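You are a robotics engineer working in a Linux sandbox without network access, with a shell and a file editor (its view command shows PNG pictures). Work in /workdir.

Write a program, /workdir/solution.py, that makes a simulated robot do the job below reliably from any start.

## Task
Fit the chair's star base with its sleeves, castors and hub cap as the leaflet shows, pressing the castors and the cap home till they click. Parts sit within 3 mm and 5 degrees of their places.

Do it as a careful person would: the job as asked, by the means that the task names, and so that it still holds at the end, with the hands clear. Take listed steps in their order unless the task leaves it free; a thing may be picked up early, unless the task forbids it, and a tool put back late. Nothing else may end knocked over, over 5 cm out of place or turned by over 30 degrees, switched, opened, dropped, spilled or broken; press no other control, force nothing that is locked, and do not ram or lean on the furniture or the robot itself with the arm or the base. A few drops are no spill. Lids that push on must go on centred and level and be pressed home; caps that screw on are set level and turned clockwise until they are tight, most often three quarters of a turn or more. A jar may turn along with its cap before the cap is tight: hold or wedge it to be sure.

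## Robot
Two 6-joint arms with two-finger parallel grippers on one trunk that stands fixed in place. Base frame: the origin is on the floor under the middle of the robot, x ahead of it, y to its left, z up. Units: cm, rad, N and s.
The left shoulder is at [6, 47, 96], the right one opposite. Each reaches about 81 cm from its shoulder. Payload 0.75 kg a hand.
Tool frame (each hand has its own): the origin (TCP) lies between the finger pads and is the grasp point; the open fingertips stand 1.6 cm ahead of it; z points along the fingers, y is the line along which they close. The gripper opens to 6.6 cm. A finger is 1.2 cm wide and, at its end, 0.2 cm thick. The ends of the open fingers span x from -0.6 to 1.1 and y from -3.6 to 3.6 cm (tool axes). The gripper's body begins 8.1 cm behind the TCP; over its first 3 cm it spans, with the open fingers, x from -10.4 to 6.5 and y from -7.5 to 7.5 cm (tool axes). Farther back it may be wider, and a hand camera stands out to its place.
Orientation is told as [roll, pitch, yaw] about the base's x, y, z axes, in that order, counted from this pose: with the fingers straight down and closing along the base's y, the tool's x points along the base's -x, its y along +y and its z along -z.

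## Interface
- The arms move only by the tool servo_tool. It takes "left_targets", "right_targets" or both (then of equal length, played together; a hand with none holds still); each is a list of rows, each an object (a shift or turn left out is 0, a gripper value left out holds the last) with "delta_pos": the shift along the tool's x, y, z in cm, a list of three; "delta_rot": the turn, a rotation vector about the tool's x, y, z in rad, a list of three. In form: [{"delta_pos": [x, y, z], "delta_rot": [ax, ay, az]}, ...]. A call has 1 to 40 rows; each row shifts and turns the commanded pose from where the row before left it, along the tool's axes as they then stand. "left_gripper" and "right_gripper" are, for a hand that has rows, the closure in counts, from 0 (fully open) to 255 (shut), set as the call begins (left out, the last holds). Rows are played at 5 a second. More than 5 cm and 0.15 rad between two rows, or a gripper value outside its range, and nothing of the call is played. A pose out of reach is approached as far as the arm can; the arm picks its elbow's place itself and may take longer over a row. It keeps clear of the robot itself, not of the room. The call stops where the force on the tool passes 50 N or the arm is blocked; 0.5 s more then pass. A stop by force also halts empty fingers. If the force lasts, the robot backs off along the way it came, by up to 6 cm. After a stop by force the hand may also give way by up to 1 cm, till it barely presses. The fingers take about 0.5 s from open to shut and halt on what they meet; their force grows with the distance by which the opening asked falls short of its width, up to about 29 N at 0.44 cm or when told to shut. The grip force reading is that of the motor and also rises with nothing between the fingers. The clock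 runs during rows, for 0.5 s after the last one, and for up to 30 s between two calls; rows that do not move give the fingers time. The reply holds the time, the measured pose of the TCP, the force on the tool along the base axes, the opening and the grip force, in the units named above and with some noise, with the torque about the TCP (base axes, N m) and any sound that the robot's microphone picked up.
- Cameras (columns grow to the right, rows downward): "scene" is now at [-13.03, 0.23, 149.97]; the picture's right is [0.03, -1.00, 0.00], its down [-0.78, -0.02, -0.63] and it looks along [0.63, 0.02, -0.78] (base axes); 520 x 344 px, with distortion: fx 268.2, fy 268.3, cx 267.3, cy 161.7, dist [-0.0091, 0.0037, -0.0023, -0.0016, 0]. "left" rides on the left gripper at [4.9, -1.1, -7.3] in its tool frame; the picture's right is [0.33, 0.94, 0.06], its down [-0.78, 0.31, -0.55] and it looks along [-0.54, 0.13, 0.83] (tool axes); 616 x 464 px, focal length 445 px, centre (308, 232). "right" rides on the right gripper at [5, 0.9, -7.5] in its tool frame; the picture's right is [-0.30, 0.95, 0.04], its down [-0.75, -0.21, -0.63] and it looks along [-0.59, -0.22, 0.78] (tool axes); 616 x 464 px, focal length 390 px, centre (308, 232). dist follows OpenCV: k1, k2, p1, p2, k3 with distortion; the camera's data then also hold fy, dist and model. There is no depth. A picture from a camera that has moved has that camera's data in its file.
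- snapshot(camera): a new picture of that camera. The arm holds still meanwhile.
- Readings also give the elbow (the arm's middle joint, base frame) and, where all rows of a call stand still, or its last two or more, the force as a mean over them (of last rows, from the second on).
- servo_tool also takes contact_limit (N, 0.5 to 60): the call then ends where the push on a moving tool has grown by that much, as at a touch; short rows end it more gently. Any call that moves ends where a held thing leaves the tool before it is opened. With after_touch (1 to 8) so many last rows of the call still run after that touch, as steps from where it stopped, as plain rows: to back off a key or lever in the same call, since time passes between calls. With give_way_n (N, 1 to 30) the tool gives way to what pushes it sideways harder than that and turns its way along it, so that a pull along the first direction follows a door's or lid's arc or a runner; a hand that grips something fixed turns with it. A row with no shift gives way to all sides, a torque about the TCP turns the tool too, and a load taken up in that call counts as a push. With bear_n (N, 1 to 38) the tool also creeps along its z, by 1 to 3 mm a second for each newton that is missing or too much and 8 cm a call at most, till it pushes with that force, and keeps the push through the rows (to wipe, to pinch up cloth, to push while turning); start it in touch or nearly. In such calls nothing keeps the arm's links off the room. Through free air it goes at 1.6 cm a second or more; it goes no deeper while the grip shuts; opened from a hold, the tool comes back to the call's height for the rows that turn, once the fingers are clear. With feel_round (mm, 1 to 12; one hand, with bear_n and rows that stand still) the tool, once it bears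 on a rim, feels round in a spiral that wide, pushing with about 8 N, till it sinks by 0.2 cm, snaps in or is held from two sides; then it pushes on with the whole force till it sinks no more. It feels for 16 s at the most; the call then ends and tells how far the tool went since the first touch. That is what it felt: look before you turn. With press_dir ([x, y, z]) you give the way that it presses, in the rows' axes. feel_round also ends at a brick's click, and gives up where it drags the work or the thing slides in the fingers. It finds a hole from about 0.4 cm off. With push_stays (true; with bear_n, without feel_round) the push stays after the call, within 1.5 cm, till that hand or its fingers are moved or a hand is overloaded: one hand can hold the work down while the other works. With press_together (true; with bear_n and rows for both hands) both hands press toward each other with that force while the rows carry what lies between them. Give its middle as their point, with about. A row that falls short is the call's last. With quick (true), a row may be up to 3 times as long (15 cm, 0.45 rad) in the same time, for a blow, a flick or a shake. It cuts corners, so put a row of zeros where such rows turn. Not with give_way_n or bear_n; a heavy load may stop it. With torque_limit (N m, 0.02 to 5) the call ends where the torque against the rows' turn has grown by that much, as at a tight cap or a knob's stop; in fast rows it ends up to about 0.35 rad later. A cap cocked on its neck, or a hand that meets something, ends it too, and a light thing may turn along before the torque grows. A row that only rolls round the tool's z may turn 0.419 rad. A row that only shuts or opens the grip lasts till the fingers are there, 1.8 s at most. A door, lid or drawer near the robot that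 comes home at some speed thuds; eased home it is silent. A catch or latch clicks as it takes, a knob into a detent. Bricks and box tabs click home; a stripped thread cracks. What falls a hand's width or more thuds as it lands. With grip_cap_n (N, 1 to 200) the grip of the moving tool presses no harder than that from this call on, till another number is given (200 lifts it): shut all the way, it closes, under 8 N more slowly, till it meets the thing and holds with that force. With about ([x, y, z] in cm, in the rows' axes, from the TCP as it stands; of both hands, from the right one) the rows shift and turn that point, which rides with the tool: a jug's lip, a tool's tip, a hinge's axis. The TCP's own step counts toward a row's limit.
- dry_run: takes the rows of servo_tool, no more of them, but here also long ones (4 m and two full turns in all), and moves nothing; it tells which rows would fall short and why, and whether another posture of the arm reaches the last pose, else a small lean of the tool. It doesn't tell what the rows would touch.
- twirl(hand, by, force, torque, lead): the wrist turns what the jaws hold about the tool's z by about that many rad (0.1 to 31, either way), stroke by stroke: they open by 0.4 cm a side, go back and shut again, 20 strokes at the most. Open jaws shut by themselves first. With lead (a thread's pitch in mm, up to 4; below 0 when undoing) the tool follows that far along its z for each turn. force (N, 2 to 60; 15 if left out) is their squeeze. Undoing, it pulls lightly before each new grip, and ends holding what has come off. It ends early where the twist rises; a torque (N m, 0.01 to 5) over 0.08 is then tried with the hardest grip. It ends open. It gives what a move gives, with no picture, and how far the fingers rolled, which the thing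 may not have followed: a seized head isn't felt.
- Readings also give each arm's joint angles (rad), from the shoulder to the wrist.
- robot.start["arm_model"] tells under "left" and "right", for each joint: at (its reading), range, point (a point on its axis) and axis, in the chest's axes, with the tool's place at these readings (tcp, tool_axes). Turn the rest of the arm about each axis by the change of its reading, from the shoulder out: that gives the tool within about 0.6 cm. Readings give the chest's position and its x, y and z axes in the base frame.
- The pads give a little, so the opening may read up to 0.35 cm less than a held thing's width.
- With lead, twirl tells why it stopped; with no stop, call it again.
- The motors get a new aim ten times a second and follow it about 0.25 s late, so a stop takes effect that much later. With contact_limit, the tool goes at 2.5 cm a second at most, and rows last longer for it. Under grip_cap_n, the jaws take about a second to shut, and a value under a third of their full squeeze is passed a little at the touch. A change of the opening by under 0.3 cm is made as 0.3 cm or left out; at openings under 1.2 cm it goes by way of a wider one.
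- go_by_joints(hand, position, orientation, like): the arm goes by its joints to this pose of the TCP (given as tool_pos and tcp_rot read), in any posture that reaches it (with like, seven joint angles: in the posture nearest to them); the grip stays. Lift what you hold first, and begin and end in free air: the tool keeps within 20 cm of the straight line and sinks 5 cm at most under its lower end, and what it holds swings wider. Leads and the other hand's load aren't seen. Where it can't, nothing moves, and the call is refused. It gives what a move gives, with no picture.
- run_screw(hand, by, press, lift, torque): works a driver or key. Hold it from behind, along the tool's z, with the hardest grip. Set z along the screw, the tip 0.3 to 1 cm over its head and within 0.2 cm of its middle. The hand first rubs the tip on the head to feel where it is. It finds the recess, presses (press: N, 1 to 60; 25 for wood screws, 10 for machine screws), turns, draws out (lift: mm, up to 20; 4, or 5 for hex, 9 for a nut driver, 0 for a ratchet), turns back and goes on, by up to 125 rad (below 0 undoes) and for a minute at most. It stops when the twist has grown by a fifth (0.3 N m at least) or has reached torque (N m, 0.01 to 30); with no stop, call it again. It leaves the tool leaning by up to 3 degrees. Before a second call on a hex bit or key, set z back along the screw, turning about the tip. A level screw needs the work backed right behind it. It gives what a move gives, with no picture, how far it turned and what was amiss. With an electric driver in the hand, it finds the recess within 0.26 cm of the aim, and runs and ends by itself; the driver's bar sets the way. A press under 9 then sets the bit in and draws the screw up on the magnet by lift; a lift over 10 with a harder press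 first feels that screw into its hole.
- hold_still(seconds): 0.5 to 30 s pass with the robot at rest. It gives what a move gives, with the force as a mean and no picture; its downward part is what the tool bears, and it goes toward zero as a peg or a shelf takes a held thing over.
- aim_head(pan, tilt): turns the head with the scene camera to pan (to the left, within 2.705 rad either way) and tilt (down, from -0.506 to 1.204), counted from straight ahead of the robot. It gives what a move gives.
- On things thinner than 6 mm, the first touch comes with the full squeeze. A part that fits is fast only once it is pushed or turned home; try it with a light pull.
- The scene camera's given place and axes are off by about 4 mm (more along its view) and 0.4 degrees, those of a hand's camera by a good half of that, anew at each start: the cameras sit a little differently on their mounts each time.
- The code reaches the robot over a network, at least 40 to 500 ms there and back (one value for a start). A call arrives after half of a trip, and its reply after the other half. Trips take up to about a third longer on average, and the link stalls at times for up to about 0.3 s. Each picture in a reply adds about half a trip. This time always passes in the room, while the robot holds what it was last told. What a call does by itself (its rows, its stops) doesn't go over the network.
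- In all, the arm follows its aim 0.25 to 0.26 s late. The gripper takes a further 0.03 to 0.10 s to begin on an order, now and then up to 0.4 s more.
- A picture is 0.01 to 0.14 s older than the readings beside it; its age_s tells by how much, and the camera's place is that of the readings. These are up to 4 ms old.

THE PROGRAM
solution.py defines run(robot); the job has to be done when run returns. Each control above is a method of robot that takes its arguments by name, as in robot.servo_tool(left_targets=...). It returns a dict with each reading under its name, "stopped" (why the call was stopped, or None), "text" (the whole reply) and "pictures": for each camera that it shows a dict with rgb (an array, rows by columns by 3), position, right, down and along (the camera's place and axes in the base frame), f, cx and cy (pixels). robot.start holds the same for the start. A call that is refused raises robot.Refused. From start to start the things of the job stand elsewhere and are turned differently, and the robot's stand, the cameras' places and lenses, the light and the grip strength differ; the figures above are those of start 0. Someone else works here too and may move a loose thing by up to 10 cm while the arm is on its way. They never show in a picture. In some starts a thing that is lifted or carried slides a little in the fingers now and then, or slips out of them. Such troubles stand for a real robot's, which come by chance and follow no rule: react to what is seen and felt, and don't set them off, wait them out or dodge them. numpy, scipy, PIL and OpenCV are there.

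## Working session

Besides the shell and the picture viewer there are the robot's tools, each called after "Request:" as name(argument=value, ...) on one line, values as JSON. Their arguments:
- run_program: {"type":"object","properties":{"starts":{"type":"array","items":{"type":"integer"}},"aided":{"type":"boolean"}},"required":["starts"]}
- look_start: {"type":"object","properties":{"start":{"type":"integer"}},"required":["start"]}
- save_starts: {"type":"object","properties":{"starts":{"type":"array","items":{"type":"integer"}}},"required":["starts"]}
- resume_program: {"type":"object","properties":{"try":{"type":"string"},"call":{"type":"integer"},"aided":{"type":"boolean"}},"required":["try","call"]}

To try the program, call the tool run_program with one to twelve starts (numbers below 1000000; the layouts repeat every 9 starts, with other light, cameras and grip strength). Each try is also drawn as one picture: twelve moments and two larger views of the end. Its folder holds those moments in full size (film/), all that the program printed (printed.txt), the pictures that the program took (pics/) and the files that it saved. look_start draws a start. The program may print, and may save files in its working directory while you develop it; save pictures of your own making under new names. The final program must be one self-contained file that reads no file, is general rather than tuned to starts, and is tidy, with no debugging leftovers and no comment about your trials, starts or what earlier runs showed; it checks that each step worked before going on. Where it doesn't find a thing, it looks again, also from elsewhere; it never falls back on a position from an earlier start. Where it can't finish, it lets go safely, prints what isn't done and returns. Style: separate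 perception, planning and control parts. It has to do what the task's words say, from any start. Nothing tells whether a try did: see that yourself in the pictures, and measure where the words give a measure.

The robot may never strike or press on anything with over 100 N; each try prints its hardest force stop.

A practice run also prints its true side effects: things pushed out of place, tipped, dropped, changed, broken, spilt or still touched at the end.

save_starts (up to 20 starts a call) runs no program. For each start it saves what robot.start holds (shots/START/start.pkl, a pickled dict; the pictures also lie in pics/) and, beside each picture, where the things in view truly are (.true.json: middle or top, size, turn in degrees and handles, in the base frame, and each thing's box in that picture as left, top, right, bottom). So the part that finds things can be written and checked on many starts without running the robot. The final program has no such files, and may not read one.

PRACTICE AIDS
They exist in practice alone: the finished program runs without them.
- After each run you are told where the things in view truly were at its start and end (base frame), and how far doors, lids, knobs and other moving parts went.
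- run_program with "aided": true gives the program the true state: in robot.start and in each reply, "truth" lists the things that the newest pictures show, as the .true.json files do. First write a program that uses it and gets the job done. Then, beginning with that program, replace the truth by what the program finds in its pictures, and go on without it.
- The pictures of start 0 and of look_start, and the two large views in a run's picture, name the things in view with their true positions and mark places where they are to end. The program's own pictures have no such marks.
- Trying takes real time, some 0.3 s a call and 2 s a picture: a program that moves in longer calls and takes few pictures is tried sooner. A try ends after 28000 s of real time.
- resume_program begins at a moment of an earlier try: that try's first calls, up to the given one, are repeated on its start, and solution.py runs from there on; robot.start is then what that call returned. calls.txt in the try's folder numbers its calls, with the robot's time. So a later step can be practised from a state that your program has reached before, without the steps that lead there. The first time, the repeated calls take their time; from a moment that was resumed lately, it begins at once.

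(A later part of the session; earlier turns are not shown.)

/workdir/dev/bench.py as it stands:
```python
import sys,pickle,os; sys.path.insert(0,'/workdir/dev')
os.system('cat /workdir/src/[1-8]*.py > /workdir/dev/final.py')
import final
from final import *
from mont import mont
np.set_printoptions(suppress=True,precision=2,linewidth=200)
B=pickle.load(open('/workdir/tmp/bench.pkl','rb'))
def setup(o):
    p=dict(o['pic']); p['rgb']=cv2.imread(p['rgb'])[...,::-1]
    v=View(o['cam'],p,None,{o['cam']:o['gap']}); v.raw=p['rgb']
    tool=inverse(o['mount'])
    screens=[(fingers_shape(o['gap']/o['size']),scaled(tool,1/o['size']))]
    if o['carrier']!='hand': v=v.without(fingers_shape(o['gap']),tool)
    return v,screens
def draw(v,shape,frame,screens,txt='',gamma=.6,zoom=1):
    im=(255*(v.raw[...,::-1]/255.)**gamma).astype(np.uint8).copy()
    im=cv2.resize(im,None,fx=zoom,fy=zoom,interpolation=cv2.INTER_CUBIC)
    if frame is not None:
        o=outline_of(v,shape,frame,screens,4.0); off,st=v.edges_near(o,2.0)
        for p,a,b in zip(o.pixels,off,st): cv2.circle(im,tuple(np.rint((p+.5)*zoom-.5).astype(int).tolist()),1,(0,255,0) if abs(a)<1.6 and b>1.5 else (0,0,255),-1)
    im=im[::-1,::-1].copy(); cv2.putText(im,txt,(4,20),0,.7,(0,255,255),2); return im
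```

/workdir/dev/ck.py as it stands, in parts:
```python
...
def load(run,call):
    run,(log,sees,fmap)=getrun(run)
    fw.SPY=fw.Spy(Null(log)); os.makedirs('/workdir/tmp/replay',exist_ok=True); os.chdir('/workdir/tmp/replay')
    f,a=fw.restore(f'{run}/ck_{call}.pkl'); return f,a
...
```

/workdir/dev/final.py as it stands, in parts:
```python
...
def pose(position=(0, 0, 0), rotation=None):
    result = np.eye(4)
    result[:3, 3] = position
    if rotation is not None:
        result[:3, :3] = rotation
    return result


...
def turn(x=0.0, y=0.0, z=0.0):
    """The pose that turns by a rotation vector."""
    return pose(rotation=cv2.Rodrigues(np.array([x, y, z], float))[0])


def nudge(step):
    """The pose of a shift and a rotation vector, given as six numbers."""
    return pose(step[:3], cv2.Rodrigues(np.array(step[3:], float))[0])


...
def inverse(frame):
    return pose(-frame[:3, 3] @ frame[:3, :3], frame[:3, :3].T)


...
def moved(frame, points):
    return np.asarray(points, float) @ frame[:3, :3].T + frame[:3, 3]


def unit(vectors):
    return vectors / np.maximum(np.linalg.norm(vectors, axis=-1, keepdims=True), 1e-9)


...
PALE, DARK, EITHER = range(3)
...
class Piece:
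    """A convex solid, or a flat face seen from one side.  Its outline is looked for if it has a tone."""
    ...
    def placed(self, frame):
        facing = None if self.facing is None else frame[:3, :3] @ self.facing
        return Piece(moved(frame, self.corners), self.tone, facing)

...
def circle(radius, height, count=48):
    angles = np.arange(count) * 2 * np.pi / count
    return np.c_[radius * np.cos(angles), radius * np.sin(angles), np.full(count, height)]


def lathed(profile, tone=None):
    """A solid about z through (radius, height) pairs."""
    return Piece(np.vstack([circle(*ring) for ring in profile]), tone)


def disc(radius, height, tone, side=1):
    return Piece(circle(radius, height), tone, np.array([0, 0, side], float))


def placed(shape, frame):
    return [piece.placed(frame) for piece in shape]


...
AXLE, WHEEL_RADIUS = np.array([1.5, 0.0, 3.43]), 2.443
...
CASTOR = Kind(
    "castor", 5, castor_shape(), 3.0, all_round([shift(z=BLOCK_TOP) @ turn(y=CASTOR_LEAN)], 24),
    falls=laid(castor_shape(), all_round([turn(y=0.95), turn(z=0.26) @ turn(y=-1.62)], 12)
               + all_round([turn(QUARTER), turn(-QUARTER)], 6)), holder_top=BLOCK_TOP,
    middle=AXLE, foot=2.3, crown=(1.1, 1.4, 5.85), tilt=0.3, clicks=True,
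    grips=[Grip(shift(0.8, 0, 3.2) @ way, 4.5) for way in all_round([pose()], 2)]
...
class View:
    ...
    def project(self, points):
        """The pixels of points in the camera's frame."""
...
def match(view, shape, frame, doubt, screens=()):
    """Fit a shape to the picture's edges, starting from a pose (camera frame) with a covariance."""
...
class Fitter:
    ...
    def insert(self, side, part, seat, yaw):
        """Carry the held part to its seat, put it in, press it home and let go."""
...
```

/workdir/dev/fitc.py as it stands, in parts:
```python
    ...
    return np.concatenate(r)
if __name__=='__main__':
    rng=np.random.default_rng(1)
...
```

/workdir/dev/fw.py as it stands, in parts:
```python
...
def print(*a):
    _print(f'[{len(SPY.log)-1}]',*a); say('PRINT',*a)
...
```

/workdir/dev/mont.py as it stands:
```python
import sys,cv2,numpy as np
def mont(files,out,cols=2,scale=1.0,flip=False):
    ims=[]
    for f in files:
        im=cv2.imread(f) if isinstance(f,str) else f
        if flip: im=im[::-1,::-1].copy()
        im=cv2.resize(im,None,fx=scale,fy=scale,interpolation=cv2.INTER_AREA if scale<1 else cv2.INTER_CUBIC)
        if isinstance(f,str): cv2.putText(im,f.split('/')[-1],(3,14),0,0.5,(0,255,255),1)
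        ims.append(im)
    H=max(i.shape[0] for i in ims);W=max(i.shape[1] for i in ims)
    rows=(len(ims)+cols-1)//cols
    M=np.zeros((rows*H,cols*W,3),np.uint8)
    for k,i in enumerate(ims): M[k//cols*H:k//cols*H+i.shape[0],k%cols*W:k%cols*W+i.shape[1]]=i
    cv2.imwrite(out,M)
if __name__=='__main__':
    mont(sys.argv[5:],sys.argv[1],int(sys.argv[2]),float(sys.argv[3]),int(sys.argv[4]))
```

View /workdir/tmp/m1.png

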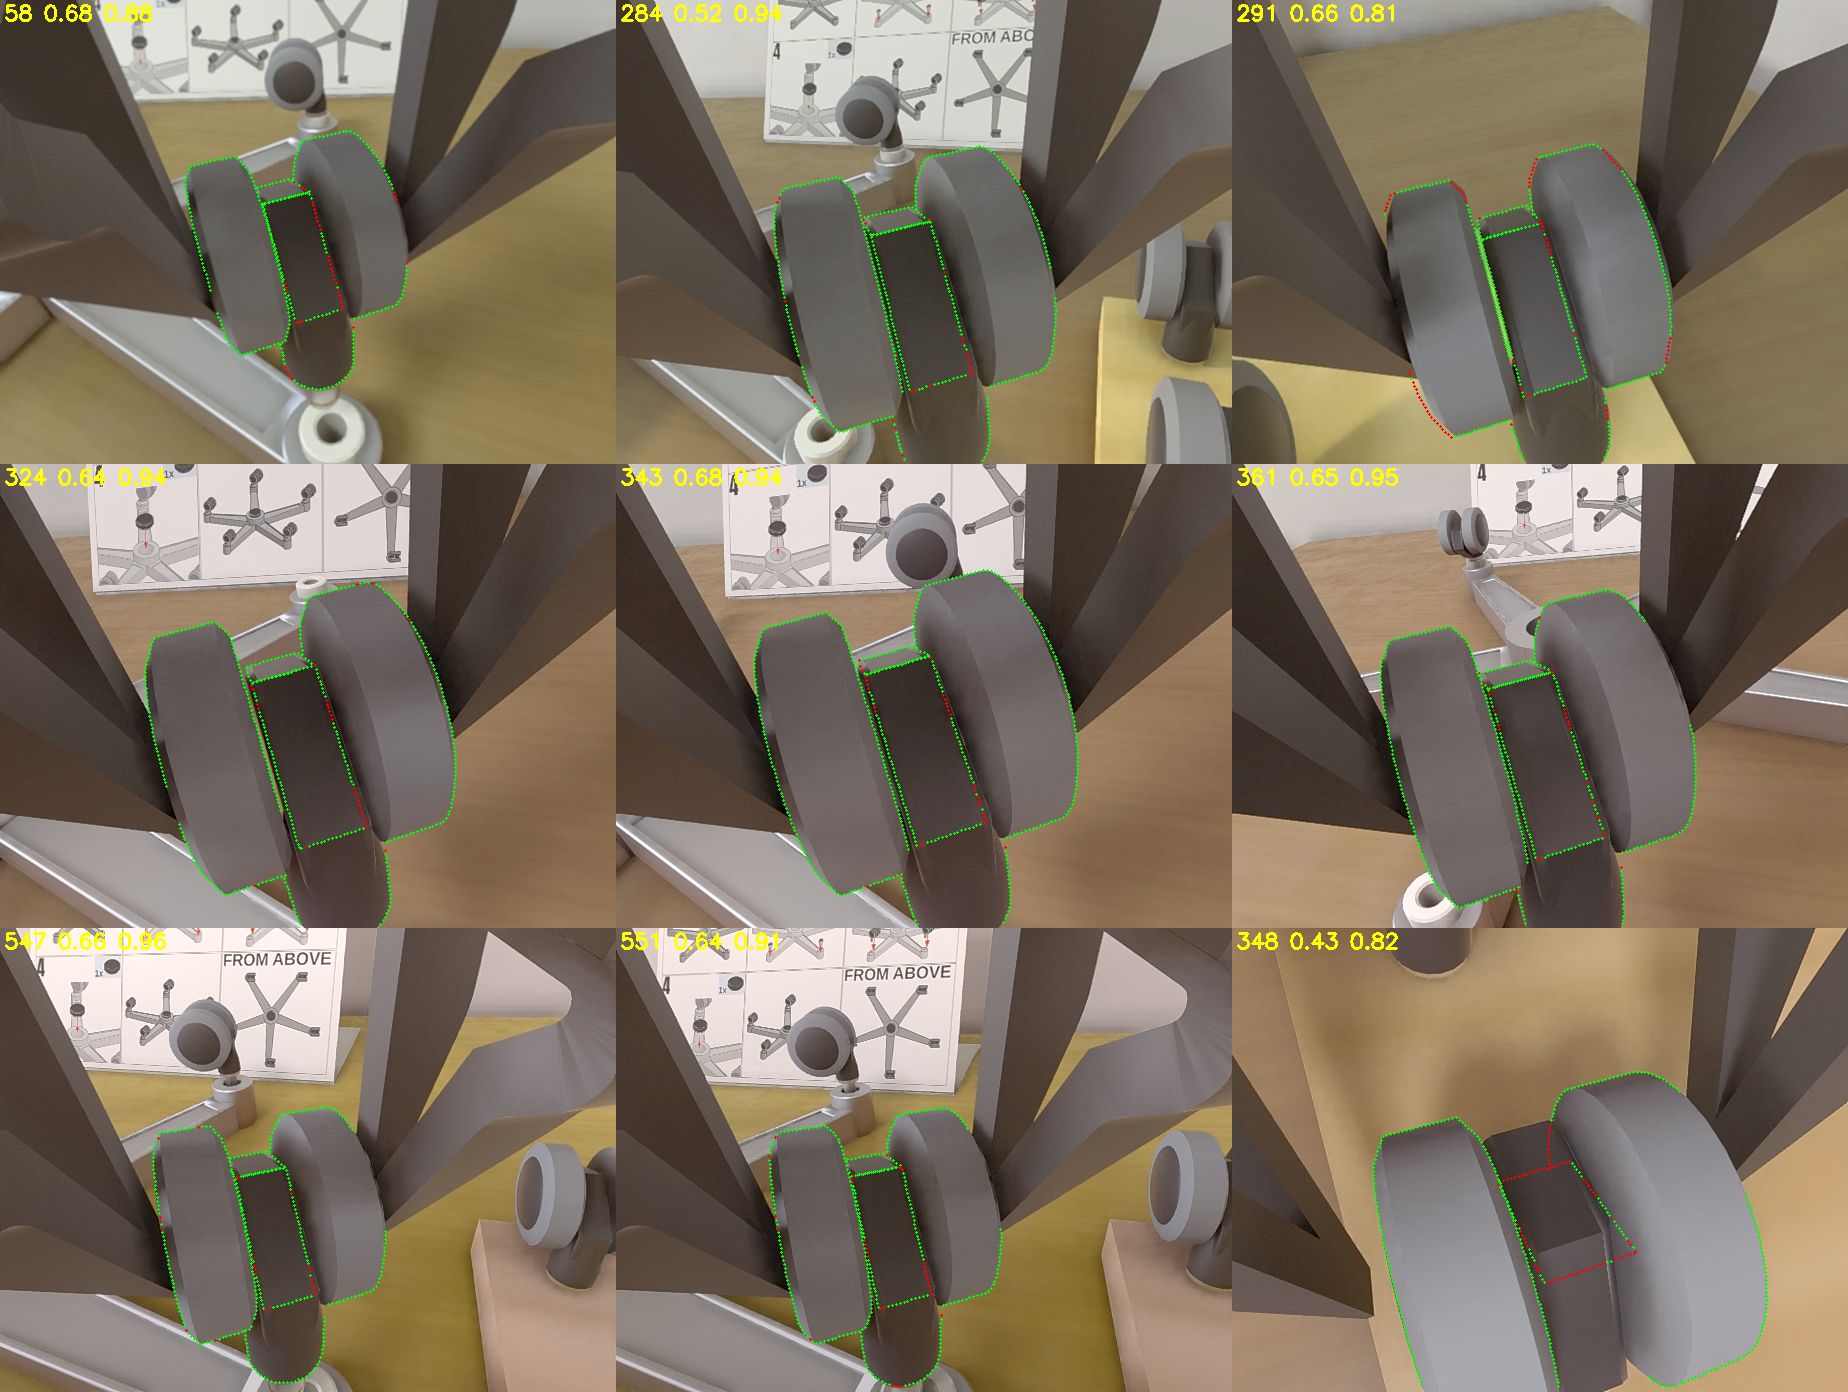

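```bash
cd /workdir && cat > tmp/b5.py <<'E'
import sys; sys.path.insert(0,'/workdir/dev')
from fitc import *
cv2.setNumThreads(1)
p,idx,F=pickle.load(open('/workdir/tmp/fitc.pkl','rb'))
def sh2(hw,crease,inner=False,body=0.62):
    rim,face=EITHER,DARK; R=WHEEL_RADIUS
    wheel=[lathed([(2.14,.729),(R,.929),(R,2.006),(2.14,2.205)],rim),disc(1.751,2.21,face)]+[disc(R,.929,rim,-1)]*inner
    prof=[(-.592,2.666),(1.474,4.788),(3.438,4.069),(3.4,2.2),(1.5,1.0),(-0.9,1.0)]
    h=[(x,y,z) for x,z in prof for y in (-hw,hw)]
    b=[Piece([(x,y,z) for x,z in prof for y in (-body,body)]),Piece(h[2:6],rim,np.array([.35,0,.94])),lathed([(1.005,.15),(1.005,2.2)],DARK),lathed([(1.05,1.8),(1.05,2.3)]),lathed([(0.35,-2.3),(0.55,-2.05),(0.55,0.2)])]
    if crease==1: b.append(Piece(h[:4],rim,np.array([-.72,0,.7])))
    if crease==2: b.append(Piece(h[:2]+[(x+.01,y,z+.01) for x,y,z in h[:2]],rim,np.array([-.72,0,.7])))
    return b+[q for s in (1,-1) for q in placed(wheel,pose(AXLE)@turn(s*np.pi/2))]
V=dict(old=CASTOR.shape,a=sh2(.5,0),b=sh2(.5,1),c=sh2(.5,2),d=sh2(.595,1),e=sh2(.595,0),f=sh2(.5,2,True),g=sh2(.55,0,True))
ref=sh2(.55,0); rng=np.random.default_rng(0)
I=[i for i,o in enumerate(B) if o['carrier']=='hand' and i<694 and abs(o['gap']/o['size']-4.4)<.3]
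I=I[::4]; wide=np.diag([.2,.08,.2,.02,.1,.02])**2
T=pose(AXLE); A=np.eye(6); A[:3,3:]=np.cross(np.eye(3),AXLE); wide=A@wide@A.T
S={i:setup(B[i]) for i in I}; F={i:B[i]['frame']@nudge(B[i]['step']) for i in I}
D={i:rng.multivariate_normal(np.zeros(6),wide*.6,3) for i in I}; out={}
for k in sys.argv[1:]:
    sh=V[k]; sc=[]; su=[]; tips=[]
    for i in I:
        v,s=S[i]; t=[]
        for d in D[i]:
            f=F[i]@nudge(d); m=match(v,sh,f,wide,s); t.append(moved(inverse(F[i])@f@nudge(m.step),[0,0,-2.3])); su.append(m.support)
        sc.append(np.linalg.norm(np.ptp(t,axis=0)[:2])); tips.append(np.median(t,0))
    print(k,'scatter',np.percentile(sc,[50,75,90,95,100]).round(3).tolist(),'support',np.percentile(su,[0,2,10,50]),'tip',np.mean(tips,0).round(3).tolist(),np.std(tips,0).round(3).tolist(),flush=True)
E
(OMP_NUM_THREADS=1 python3 tmp/b5.py old a b c & OMP_NUM_THREADS=1 python3 tmp/b5.py d e f g; wait)
```

```text
old scatter [0.012, 0.096, 0.207, 0.456, 1.185] support [0.62 0.69 0.77 0.89] tip [-0.006, 0.027, -2.309] [0.056, 0.066, 0.034]
d scatter [0.004, 0.006, 0.014, 0.093, 1.119] support [0.68 0.74 0.88 0.94] tip [-0.008, 0.009, -2.282] [0.054, 0.063, 0.031]
a scatter [0.003, 0.004, 0.007, 0.198, 1.454] support [0.73 0.85 0.93 0.97] tip [0.007, 0.01, -2.283] [0.139, 0.064, 0.037]
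e scatter [0.003, 0.004, 0.006, 0.011, 1.06] support [0.7  0.87 0.93 0.97] tip [0.005, 0.011, -2.283] [0.141, 0.063, 0.037]
b scatter [0.004, 0.006, 0.01, 0.036, 1.428] support [0.68 0.75 0.79 0.85] tip [-0.004, 0.01, -2.282] [0.067, 0.063, 0.032]
f scatter [0.004, 0.005, 0.008, 0.014, 1.038] support [0.81 0.83 0.93 0.96] tip [0.002, 0.008, -2.282] [0.133, 0.064, 0.037]
c scatter [0.003, 0.005, 0.008, 0.012, 1.433] support [0.7  0.82 0.93 0.97] tip [0.001, 0.011, -2.28] [0.136, 0.064, 0.038]
g scatter [0.004, 0.004, 0.008, 0.192, 1.631] support [0.81 0.86 0.93 0.96] tip [0.007, 0.007, -2.285] [0.135, 0.064, 0.037]
```

```bash
cd /workdir && cat >> tmp/b5.py <<'E'
if not sys.argv[1:]:
    sh=V['e']; ims=[]
    for i in I:
        v,s=S[i]
        for d in D[i]:
            f=F[i]@nudge(d); m=match(v,sh,f,wide,s); t=moved(inverse(F[i])@f@nudge(m.step),[0,0,-2.3])
            if np.hypot(*t[:2])>.35: print(i,B[i]['run'],B[i]['call'],d,t,m.support); ims.append(draw(v,sh,f@nudge(m.step),s,f'{i} {m.support:.2f}'))
    mont(ims[:9],'/workdir/tmp/m1.png',3,.8)
E
python3 tmp/b5.py
```

```text
394 022_start1 429 [ 0.07  0.02 -0.09  0.   -0.08 -0.01] [ 0.6   0.   -2.42] 0.8691275167785235
435 022_start1 650 [ 0.28  0.05 -0.09 -0.   -0.11 -0.02] [ 1.17 -0.02 -2.48] 0.8504672897196262
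435 022_start1 650 [ 0.01  0.1  -0.    0.01 -0.01 -0.02] [ 1.16 -0.02 -2.48] 0.8409090909090909
548 023_start0 623 [-0.17 -0.01  0.09  0.    0.06  0.01] [-0.15  0.37 -2.2 ] 0.9609120521172638
548 023_start0 623 [-0.01 -0.02  0.24 -0.01  0.04  0.02] [-0.15  0.37 -2.2 ] 0.9658703071672355
548 023_start0 623 [-0.35 -0.02  0.22  0.01  0.04  0.  ] [-0.15  0.37 -2.2 ] 0.9666666666666667
552 023_start0 634 [ 0.35  0.01 -0.04 -0.02 -0.05 -0.  ] [-0.14  0.35 -2.21] 0.9865319865319865
552 023_start0 634 [ 0.03 -0.06  0.19 -0.01  0.02 -0.  ] [-0.14  0.35 -2.21] 0.9870967741935484
552 023_start0 634 [-0.2   0.1   0.21  0.    0.09 -0.  ] [-0.14  0.35 -2.21] 0.987987987987988
```

View /workdir/tmp/m1.png

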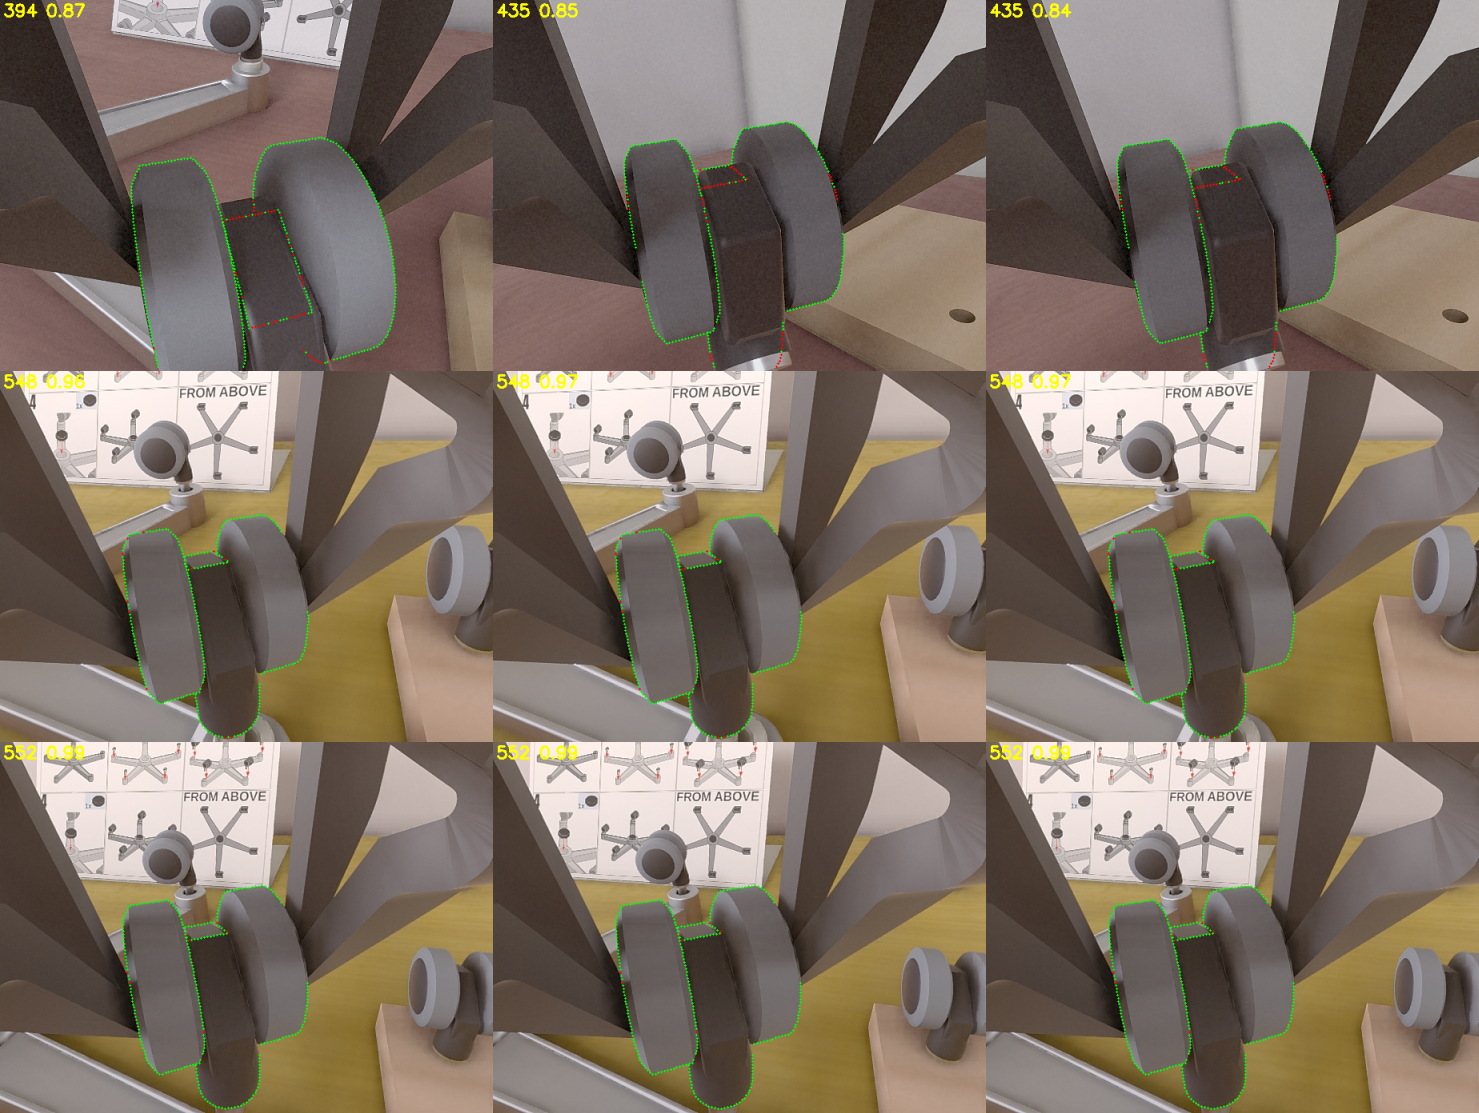

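```bash
cd /workdir && cat > tmp/b6.py <<'E'
import sys; sys.path.insert(0,'/workdir/dev')
from bench import *
last=None
for i,o in enumerate(B):
    f=o['frame']@nudge(o['step']); e=inverse(f)[:3,3]-AXLE; a=np.degrees(np.arctan2(e[0],e[2])); d=np.linalg.norm(e)
    if not -85<a<-5 and d<22: print(i,o['run'],o['call'],o['carrier'],round(a),round(np.degrees(np.arcsin(e[1]/d))),round(d),round(o['support'],2))
E
python3 tmp/b6.py | awk 'NR%1==0' | column -c 200 | head -60
```

```text
bash: column: command not found
```

```bash
cd /workdir && python3 tmp/b6.py | awk '$5>15 || $5<-85' | sed 's/_start/_/' | paste - - - - 
```

```text
346 021_122 349 table -132 8 17 0.64	347 021_122 351 table 64 0 11 0.62	348 021_122 353 table 63 -7 8 0.43	389 022_1 417 table 52 -13 17 0.74
390 022_1 419 table 32 -9 11 0.81	391 022_1 421 table 41 -11 9 0.84	392 022_1 424 hand 37 -11 9 0.86	393 022_1 426 hand 36 -11 9 0.87
394 022_1 429 hand 31 -11 9 0.87	395 022_1 433 hand 29 -11 9 0.87	396 022_1 451 table -157 -54 17 0.95	397 022_1 453 table 172 -72 14 0.98
398 022_1 455 table 171 -67 11 0.95	399 022_1 460 hand 172 -66 11 0.97	400 022_1 465 table -126 -74 17 0.96	409 022_1 504 base 37 -7 19 0.65
410 022_1 513 base 37 -7 18 0.72	429 022_1 635 table -90 12 17 0.78	437 022_1 672 table 125 74 17 0.97	438 022_1 675 table 64 75 18 0.98
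450 022_1 715 table -105 -73 17 0.94	469 022_3 455 table 51 -6 19 0.74	521 023_0 478 table 71 1 12 0.69	522 023_0 480 table 65 5 9 0.58
542 023_0 608 table 53 -15 18 0.9	581 023_2 359 table 117 -8 13 0.96	582 023_2 361 table 125 -11 10 0.95	583 023_2 366 hand 126 -11 10 0.91
584 023_2 371 table 95 -14 19 0.68	585 023_2 373 table 80 -9 13 0.77	586 023_2 375 table 84 -11 10 0.81	587 023_2 378 hand 84 -11 10 0.82
588 023_2 380 hand 81 -11 10 0.89	589 023_2 383 hand 81 -10 10 0.88	590 023_2 388 hand 81 -10 10 0.89	591 023_2 395 base 51 -11 18 0.9
614 023_2 510 table 135 -15 18 0.84	696 023_7 468 table 38 -10 16 0.59		
```

```bash
cd /workdir && cat > tmp/b7.py <<'E'
import sys; sys.path.insert(0,'/workdir/dev')
from bench import *
PROF=[(-.592,2.666),(1.474,4.788),(3.438,4.069),(2.9,2.2),(0.9,0.8),(-0.9,0.8)]
def sh3(prof=PROF,hw=.595,faces=(1,)):
    R=WHEEL_RADIUS
    wheel=[lathed([(2.14,.729),(R,.929),(R,2.006),(2.14,2.205)],EITHER),disc(1.751,2.21,DARK)]
    h=[(x,y,z) for x,z in prof for y in (-hw,hw)]
    b=[Piece(h),lathed([(1.005,.15),(1.005,2.2)],DARK),lathed([(1.05,1.8),(1.05,2.3)]),lathed([(0.35,-2.3),(0.55,-2.05),(0.55,0.2)])]
    for k in faces:
        d=np.subtract(prof[k+1],prof[k]); b.append(Piece(h[2*k:2*k+4],EITHER,unit(np.array([-d[1],0,d[0]]))))
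    return b+[q for s in (1,-1) for q in placed(wheel,pose(AXLE)@turn(s*np.pi/2))]
wide=np.diag([.2,.08,.2,.02,.1,.02])**2
A=np.eye(6); A[:3,3:]=np.cross(np.eye(3),AXLE); wide=A@wide@A.T
def crop(v,sh,f,txt,prof=PROF):
    im=draw(v,sh,None,[],'',gamma=1,zoom=2)
    c=(v.size-1-v.project(moved(f,AXLE)))*2
    im=im.astype(np.float32); hi=np.percentile(cv2.getRectSubPix(im,(200,200),tuple(map(float,c))),97)*1.3; im=np.clip(255*(im/hi)**.8,0,255).astype(np.uint8)
    for k,(x,z) in enumerate(prof):
        for y in (-.5,.5):
            q=(v.size-.5-v.project(moved(f,[x,y,z])))*2-.5; q=tuple(np.rint(q).astype(int).tolist()); cv2.circle(im,q,2,(0,0,255),-1); cv2.putText(im,str(k),q,0,.5,(0,255,255),1)
    im=cv2.getRectSubPix(im,(620,700),tuple(map(float,c))); cv2.putText(im,txt,(4,20),0,.7,(0,255,255),2); return im
if __name__=='__main__':
    ims=[]; sh=sh3()
    for i in map(int,sys.argv[1:]):
        o=B[i]; v,s=setup(o); f=o['frame']@nudge(o['step']); m=match(v,sh,f,wide*.3,s); f=f@nudge(m.step)
        ims.append(crop(v,sh,f,f'{i} {m.support:.2f}'))
    mont(ims,'/workdir/tmp/m1.png',3,1.0)
E
python3 tmp/b7.py 583 588 347 582 522 435
```

```text
(no output)
```

View /workdir/tmp/m1.png

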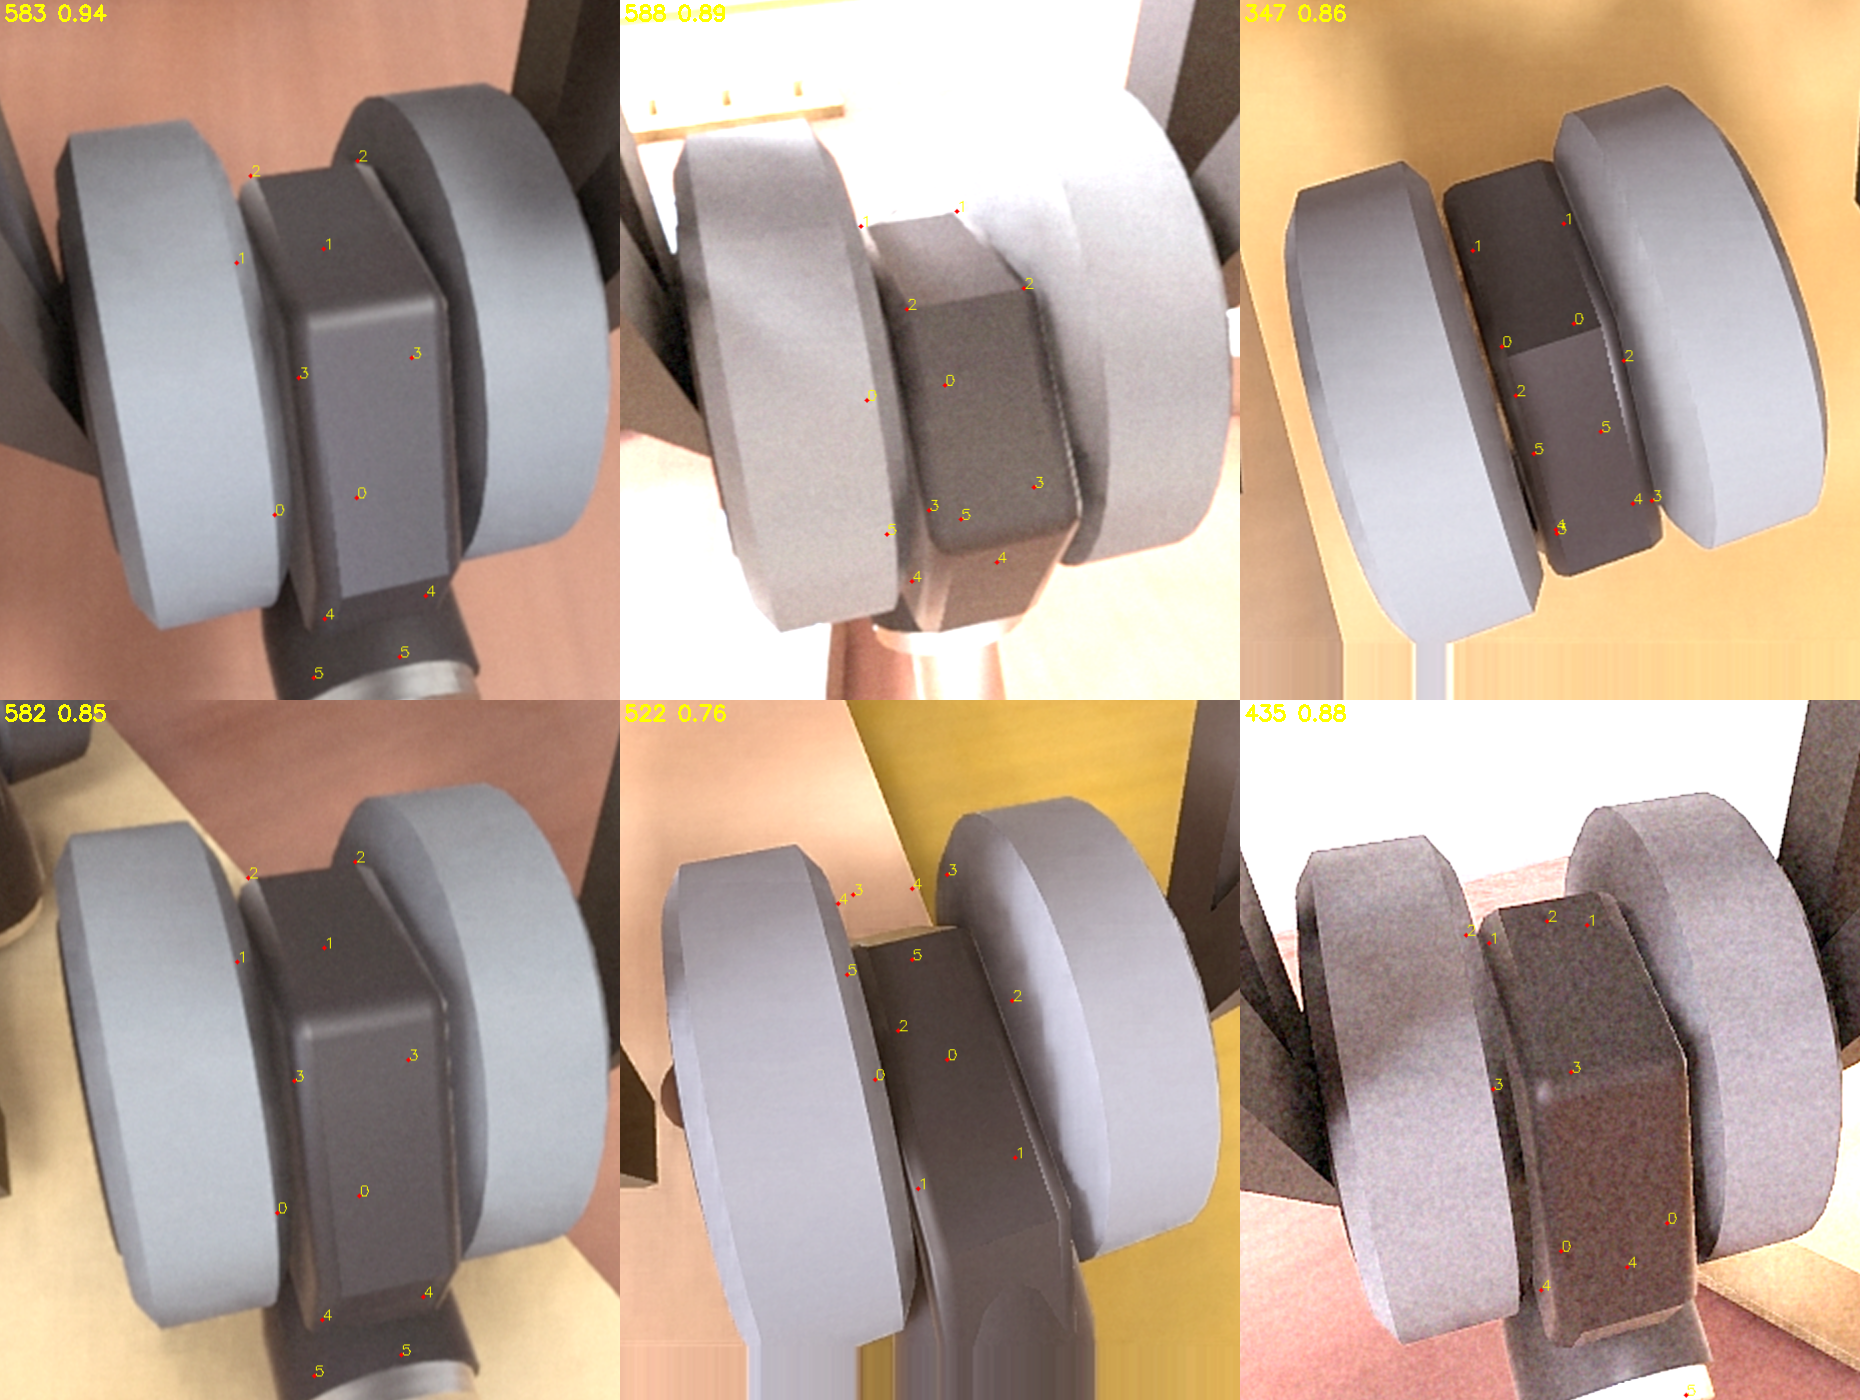

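```bash
cd /workdir && cat > tmp/b8.py <<'E'
import sys; sys.path.insert(0,'/workdir/tmp')
from b7 import *
from scipy.optimize import least_squares
sh=sh3(); G={}
for i in (583,588):
    o=B[i]; v,s=setup(o); f=o['frame']@nudge(o['step']); m=match(v,sh,f,wide*.3,s); G[i]=v,f@nudge(m.step)
def px(i,p):
    v,f=G[i]; c=(v.size-1-v.project(moved(f,AXLE)))*2; return (v.size-.5-v.project(moved(f,p)))*2-.5-c+[309.5,349.5]
for obs in ({583:[(312,322),(437,300)],588:[(325,548),(450,520)]},{583:[(342,597),(447,574)],588:[(320,630),(405,618)]}):
    def r(p): return np.concatenate([(px(i,[[p[0],p[2],p[1]],[p[0],-p[2],p[1]]])-q).ravel() for i,q in obs.items()])
    s=least_squares(r,[3,2,-.5]); print(s.x,s.fun)
E
python3 tmp/b8.py
```

```text
[ 3.77  2.12 -0.52] [-8.53  0.1  -4.32  0.48  4.12  0.73 -0.32  2.06]
[ 1.95  0.59 -0.46] [ 2.18 -0.25  0.5  -0.49 -1.97  4.32 -1.92 -3.86]
```

```bash
cd /workdir && cat > tmp/b9.py <<'E'
import sys; sys.path.insert(0,'/workdir/tmp')
from b7 import *
PROF=[(-.592,2.666),(1.474,4.788),(3.438,4.069),(3.77,2.12),(1.95,0.59),(-0.6,0.8)]
ims=[]; sh=sh3(PROF,faces=(0,1,2,3))
for i in map(int,sys.argv[1:]):
    o=B[i]; v,s=setup(o); f=o['frame']@nudge(o['step']); f=f@nudge(match(v,sh,f,wide*.3,s).step)
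    R=[]
    for flip in (0,np.pi):
        for sw in np.arange(0,2*np.pi,.2):
            g=f@pose(AXLE)@turn(z=flip)@turn(y=sw)@pose(-AXLE); d=np.diag([.01,.01,.01,.002,.08,.002])**2; m=match(v,sh,g,A@d@A.T,s); R.append((m.support,flip,sw,g@nudge(m.step)))
    R.sort(key=lambda r:-r[0]); print(i,[(round(r[0],2).item(),round(r[1]),round(r[2],1).item()) for r in R[:6]])
    ims.append(draw(v,sh,R[0][3],s,f'{i} {R[0][0]:.2f}'))
mont(ims,'/workdir/tmp/m1.png',3,1.0)
E
python3 tmp/b9.py 583 588 347 348 522 435 702 394 523
```

```text
583 [(0.89, 0, 6.2), (0.89, 0, 0.0), (0.88, 0, 0.2), (0.79, 3, 0.4), (0.78, 3, 0.2), (0.76, 0, 4.8)]
588 [(0.85, 0, 0.2), (0.84, 0, 6.2), (0.84, 0, 0.0), (0.78, 3, 0.8), (0.78, 3, 1.0), (0.77, 0, 4.0)]
347 [(0.87, 3, 5.2), (0.87, 3, 5.0), (0.86, 0, 1.2), (0.83, 0, 1.4), (0.83, 3, 3.8), (0.81, 3, 4.8)]
348 [(0.87, 3, 5.0), (0.87, 3, 5.2), (0.84, 0, 1.4), (0.82, 0, 1.2), (0.8, 0, 0.0), (0.8, 0, 6.2)]
522 [(0.69, 0, 2.2), (0.63, 0, 2.4), (0.62, 3, 4.2), (0.61, 0, 2.6), (0.6, 3, 2.6), (0.6, 3, 5.0)]
435 [(0.84, 3, 5.4), (0.82, 3, 5.2), (0.8, 3, 4.8), (0.78, 3, 4.6), (0.75, 3, 1.2), (0.75, 0, 1.6)]
702 [(0.89, 3, 1.4), (0.88, 3, 1.6), (0.81, 0, 5.4), (0.8, 0, 5.6), (0.8, 0, 5.2), (0.79, 3, 6.2)]
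394 [(0.94, 3, 0.6), (0.92, 3, 0.8), (0.88, 3, 1.2), (0.88, 3, 1.0), (0.87, 3, 0.4), (0.84, 0, 0.0)]
523 [(0.79, 0, 6.2), (0.78, 0, 0.0), (0.77, 0, 1.4), (0.75, 3, 3.0), (0.71, 3, 3.2), (0.7, 0, 4.8)]
```

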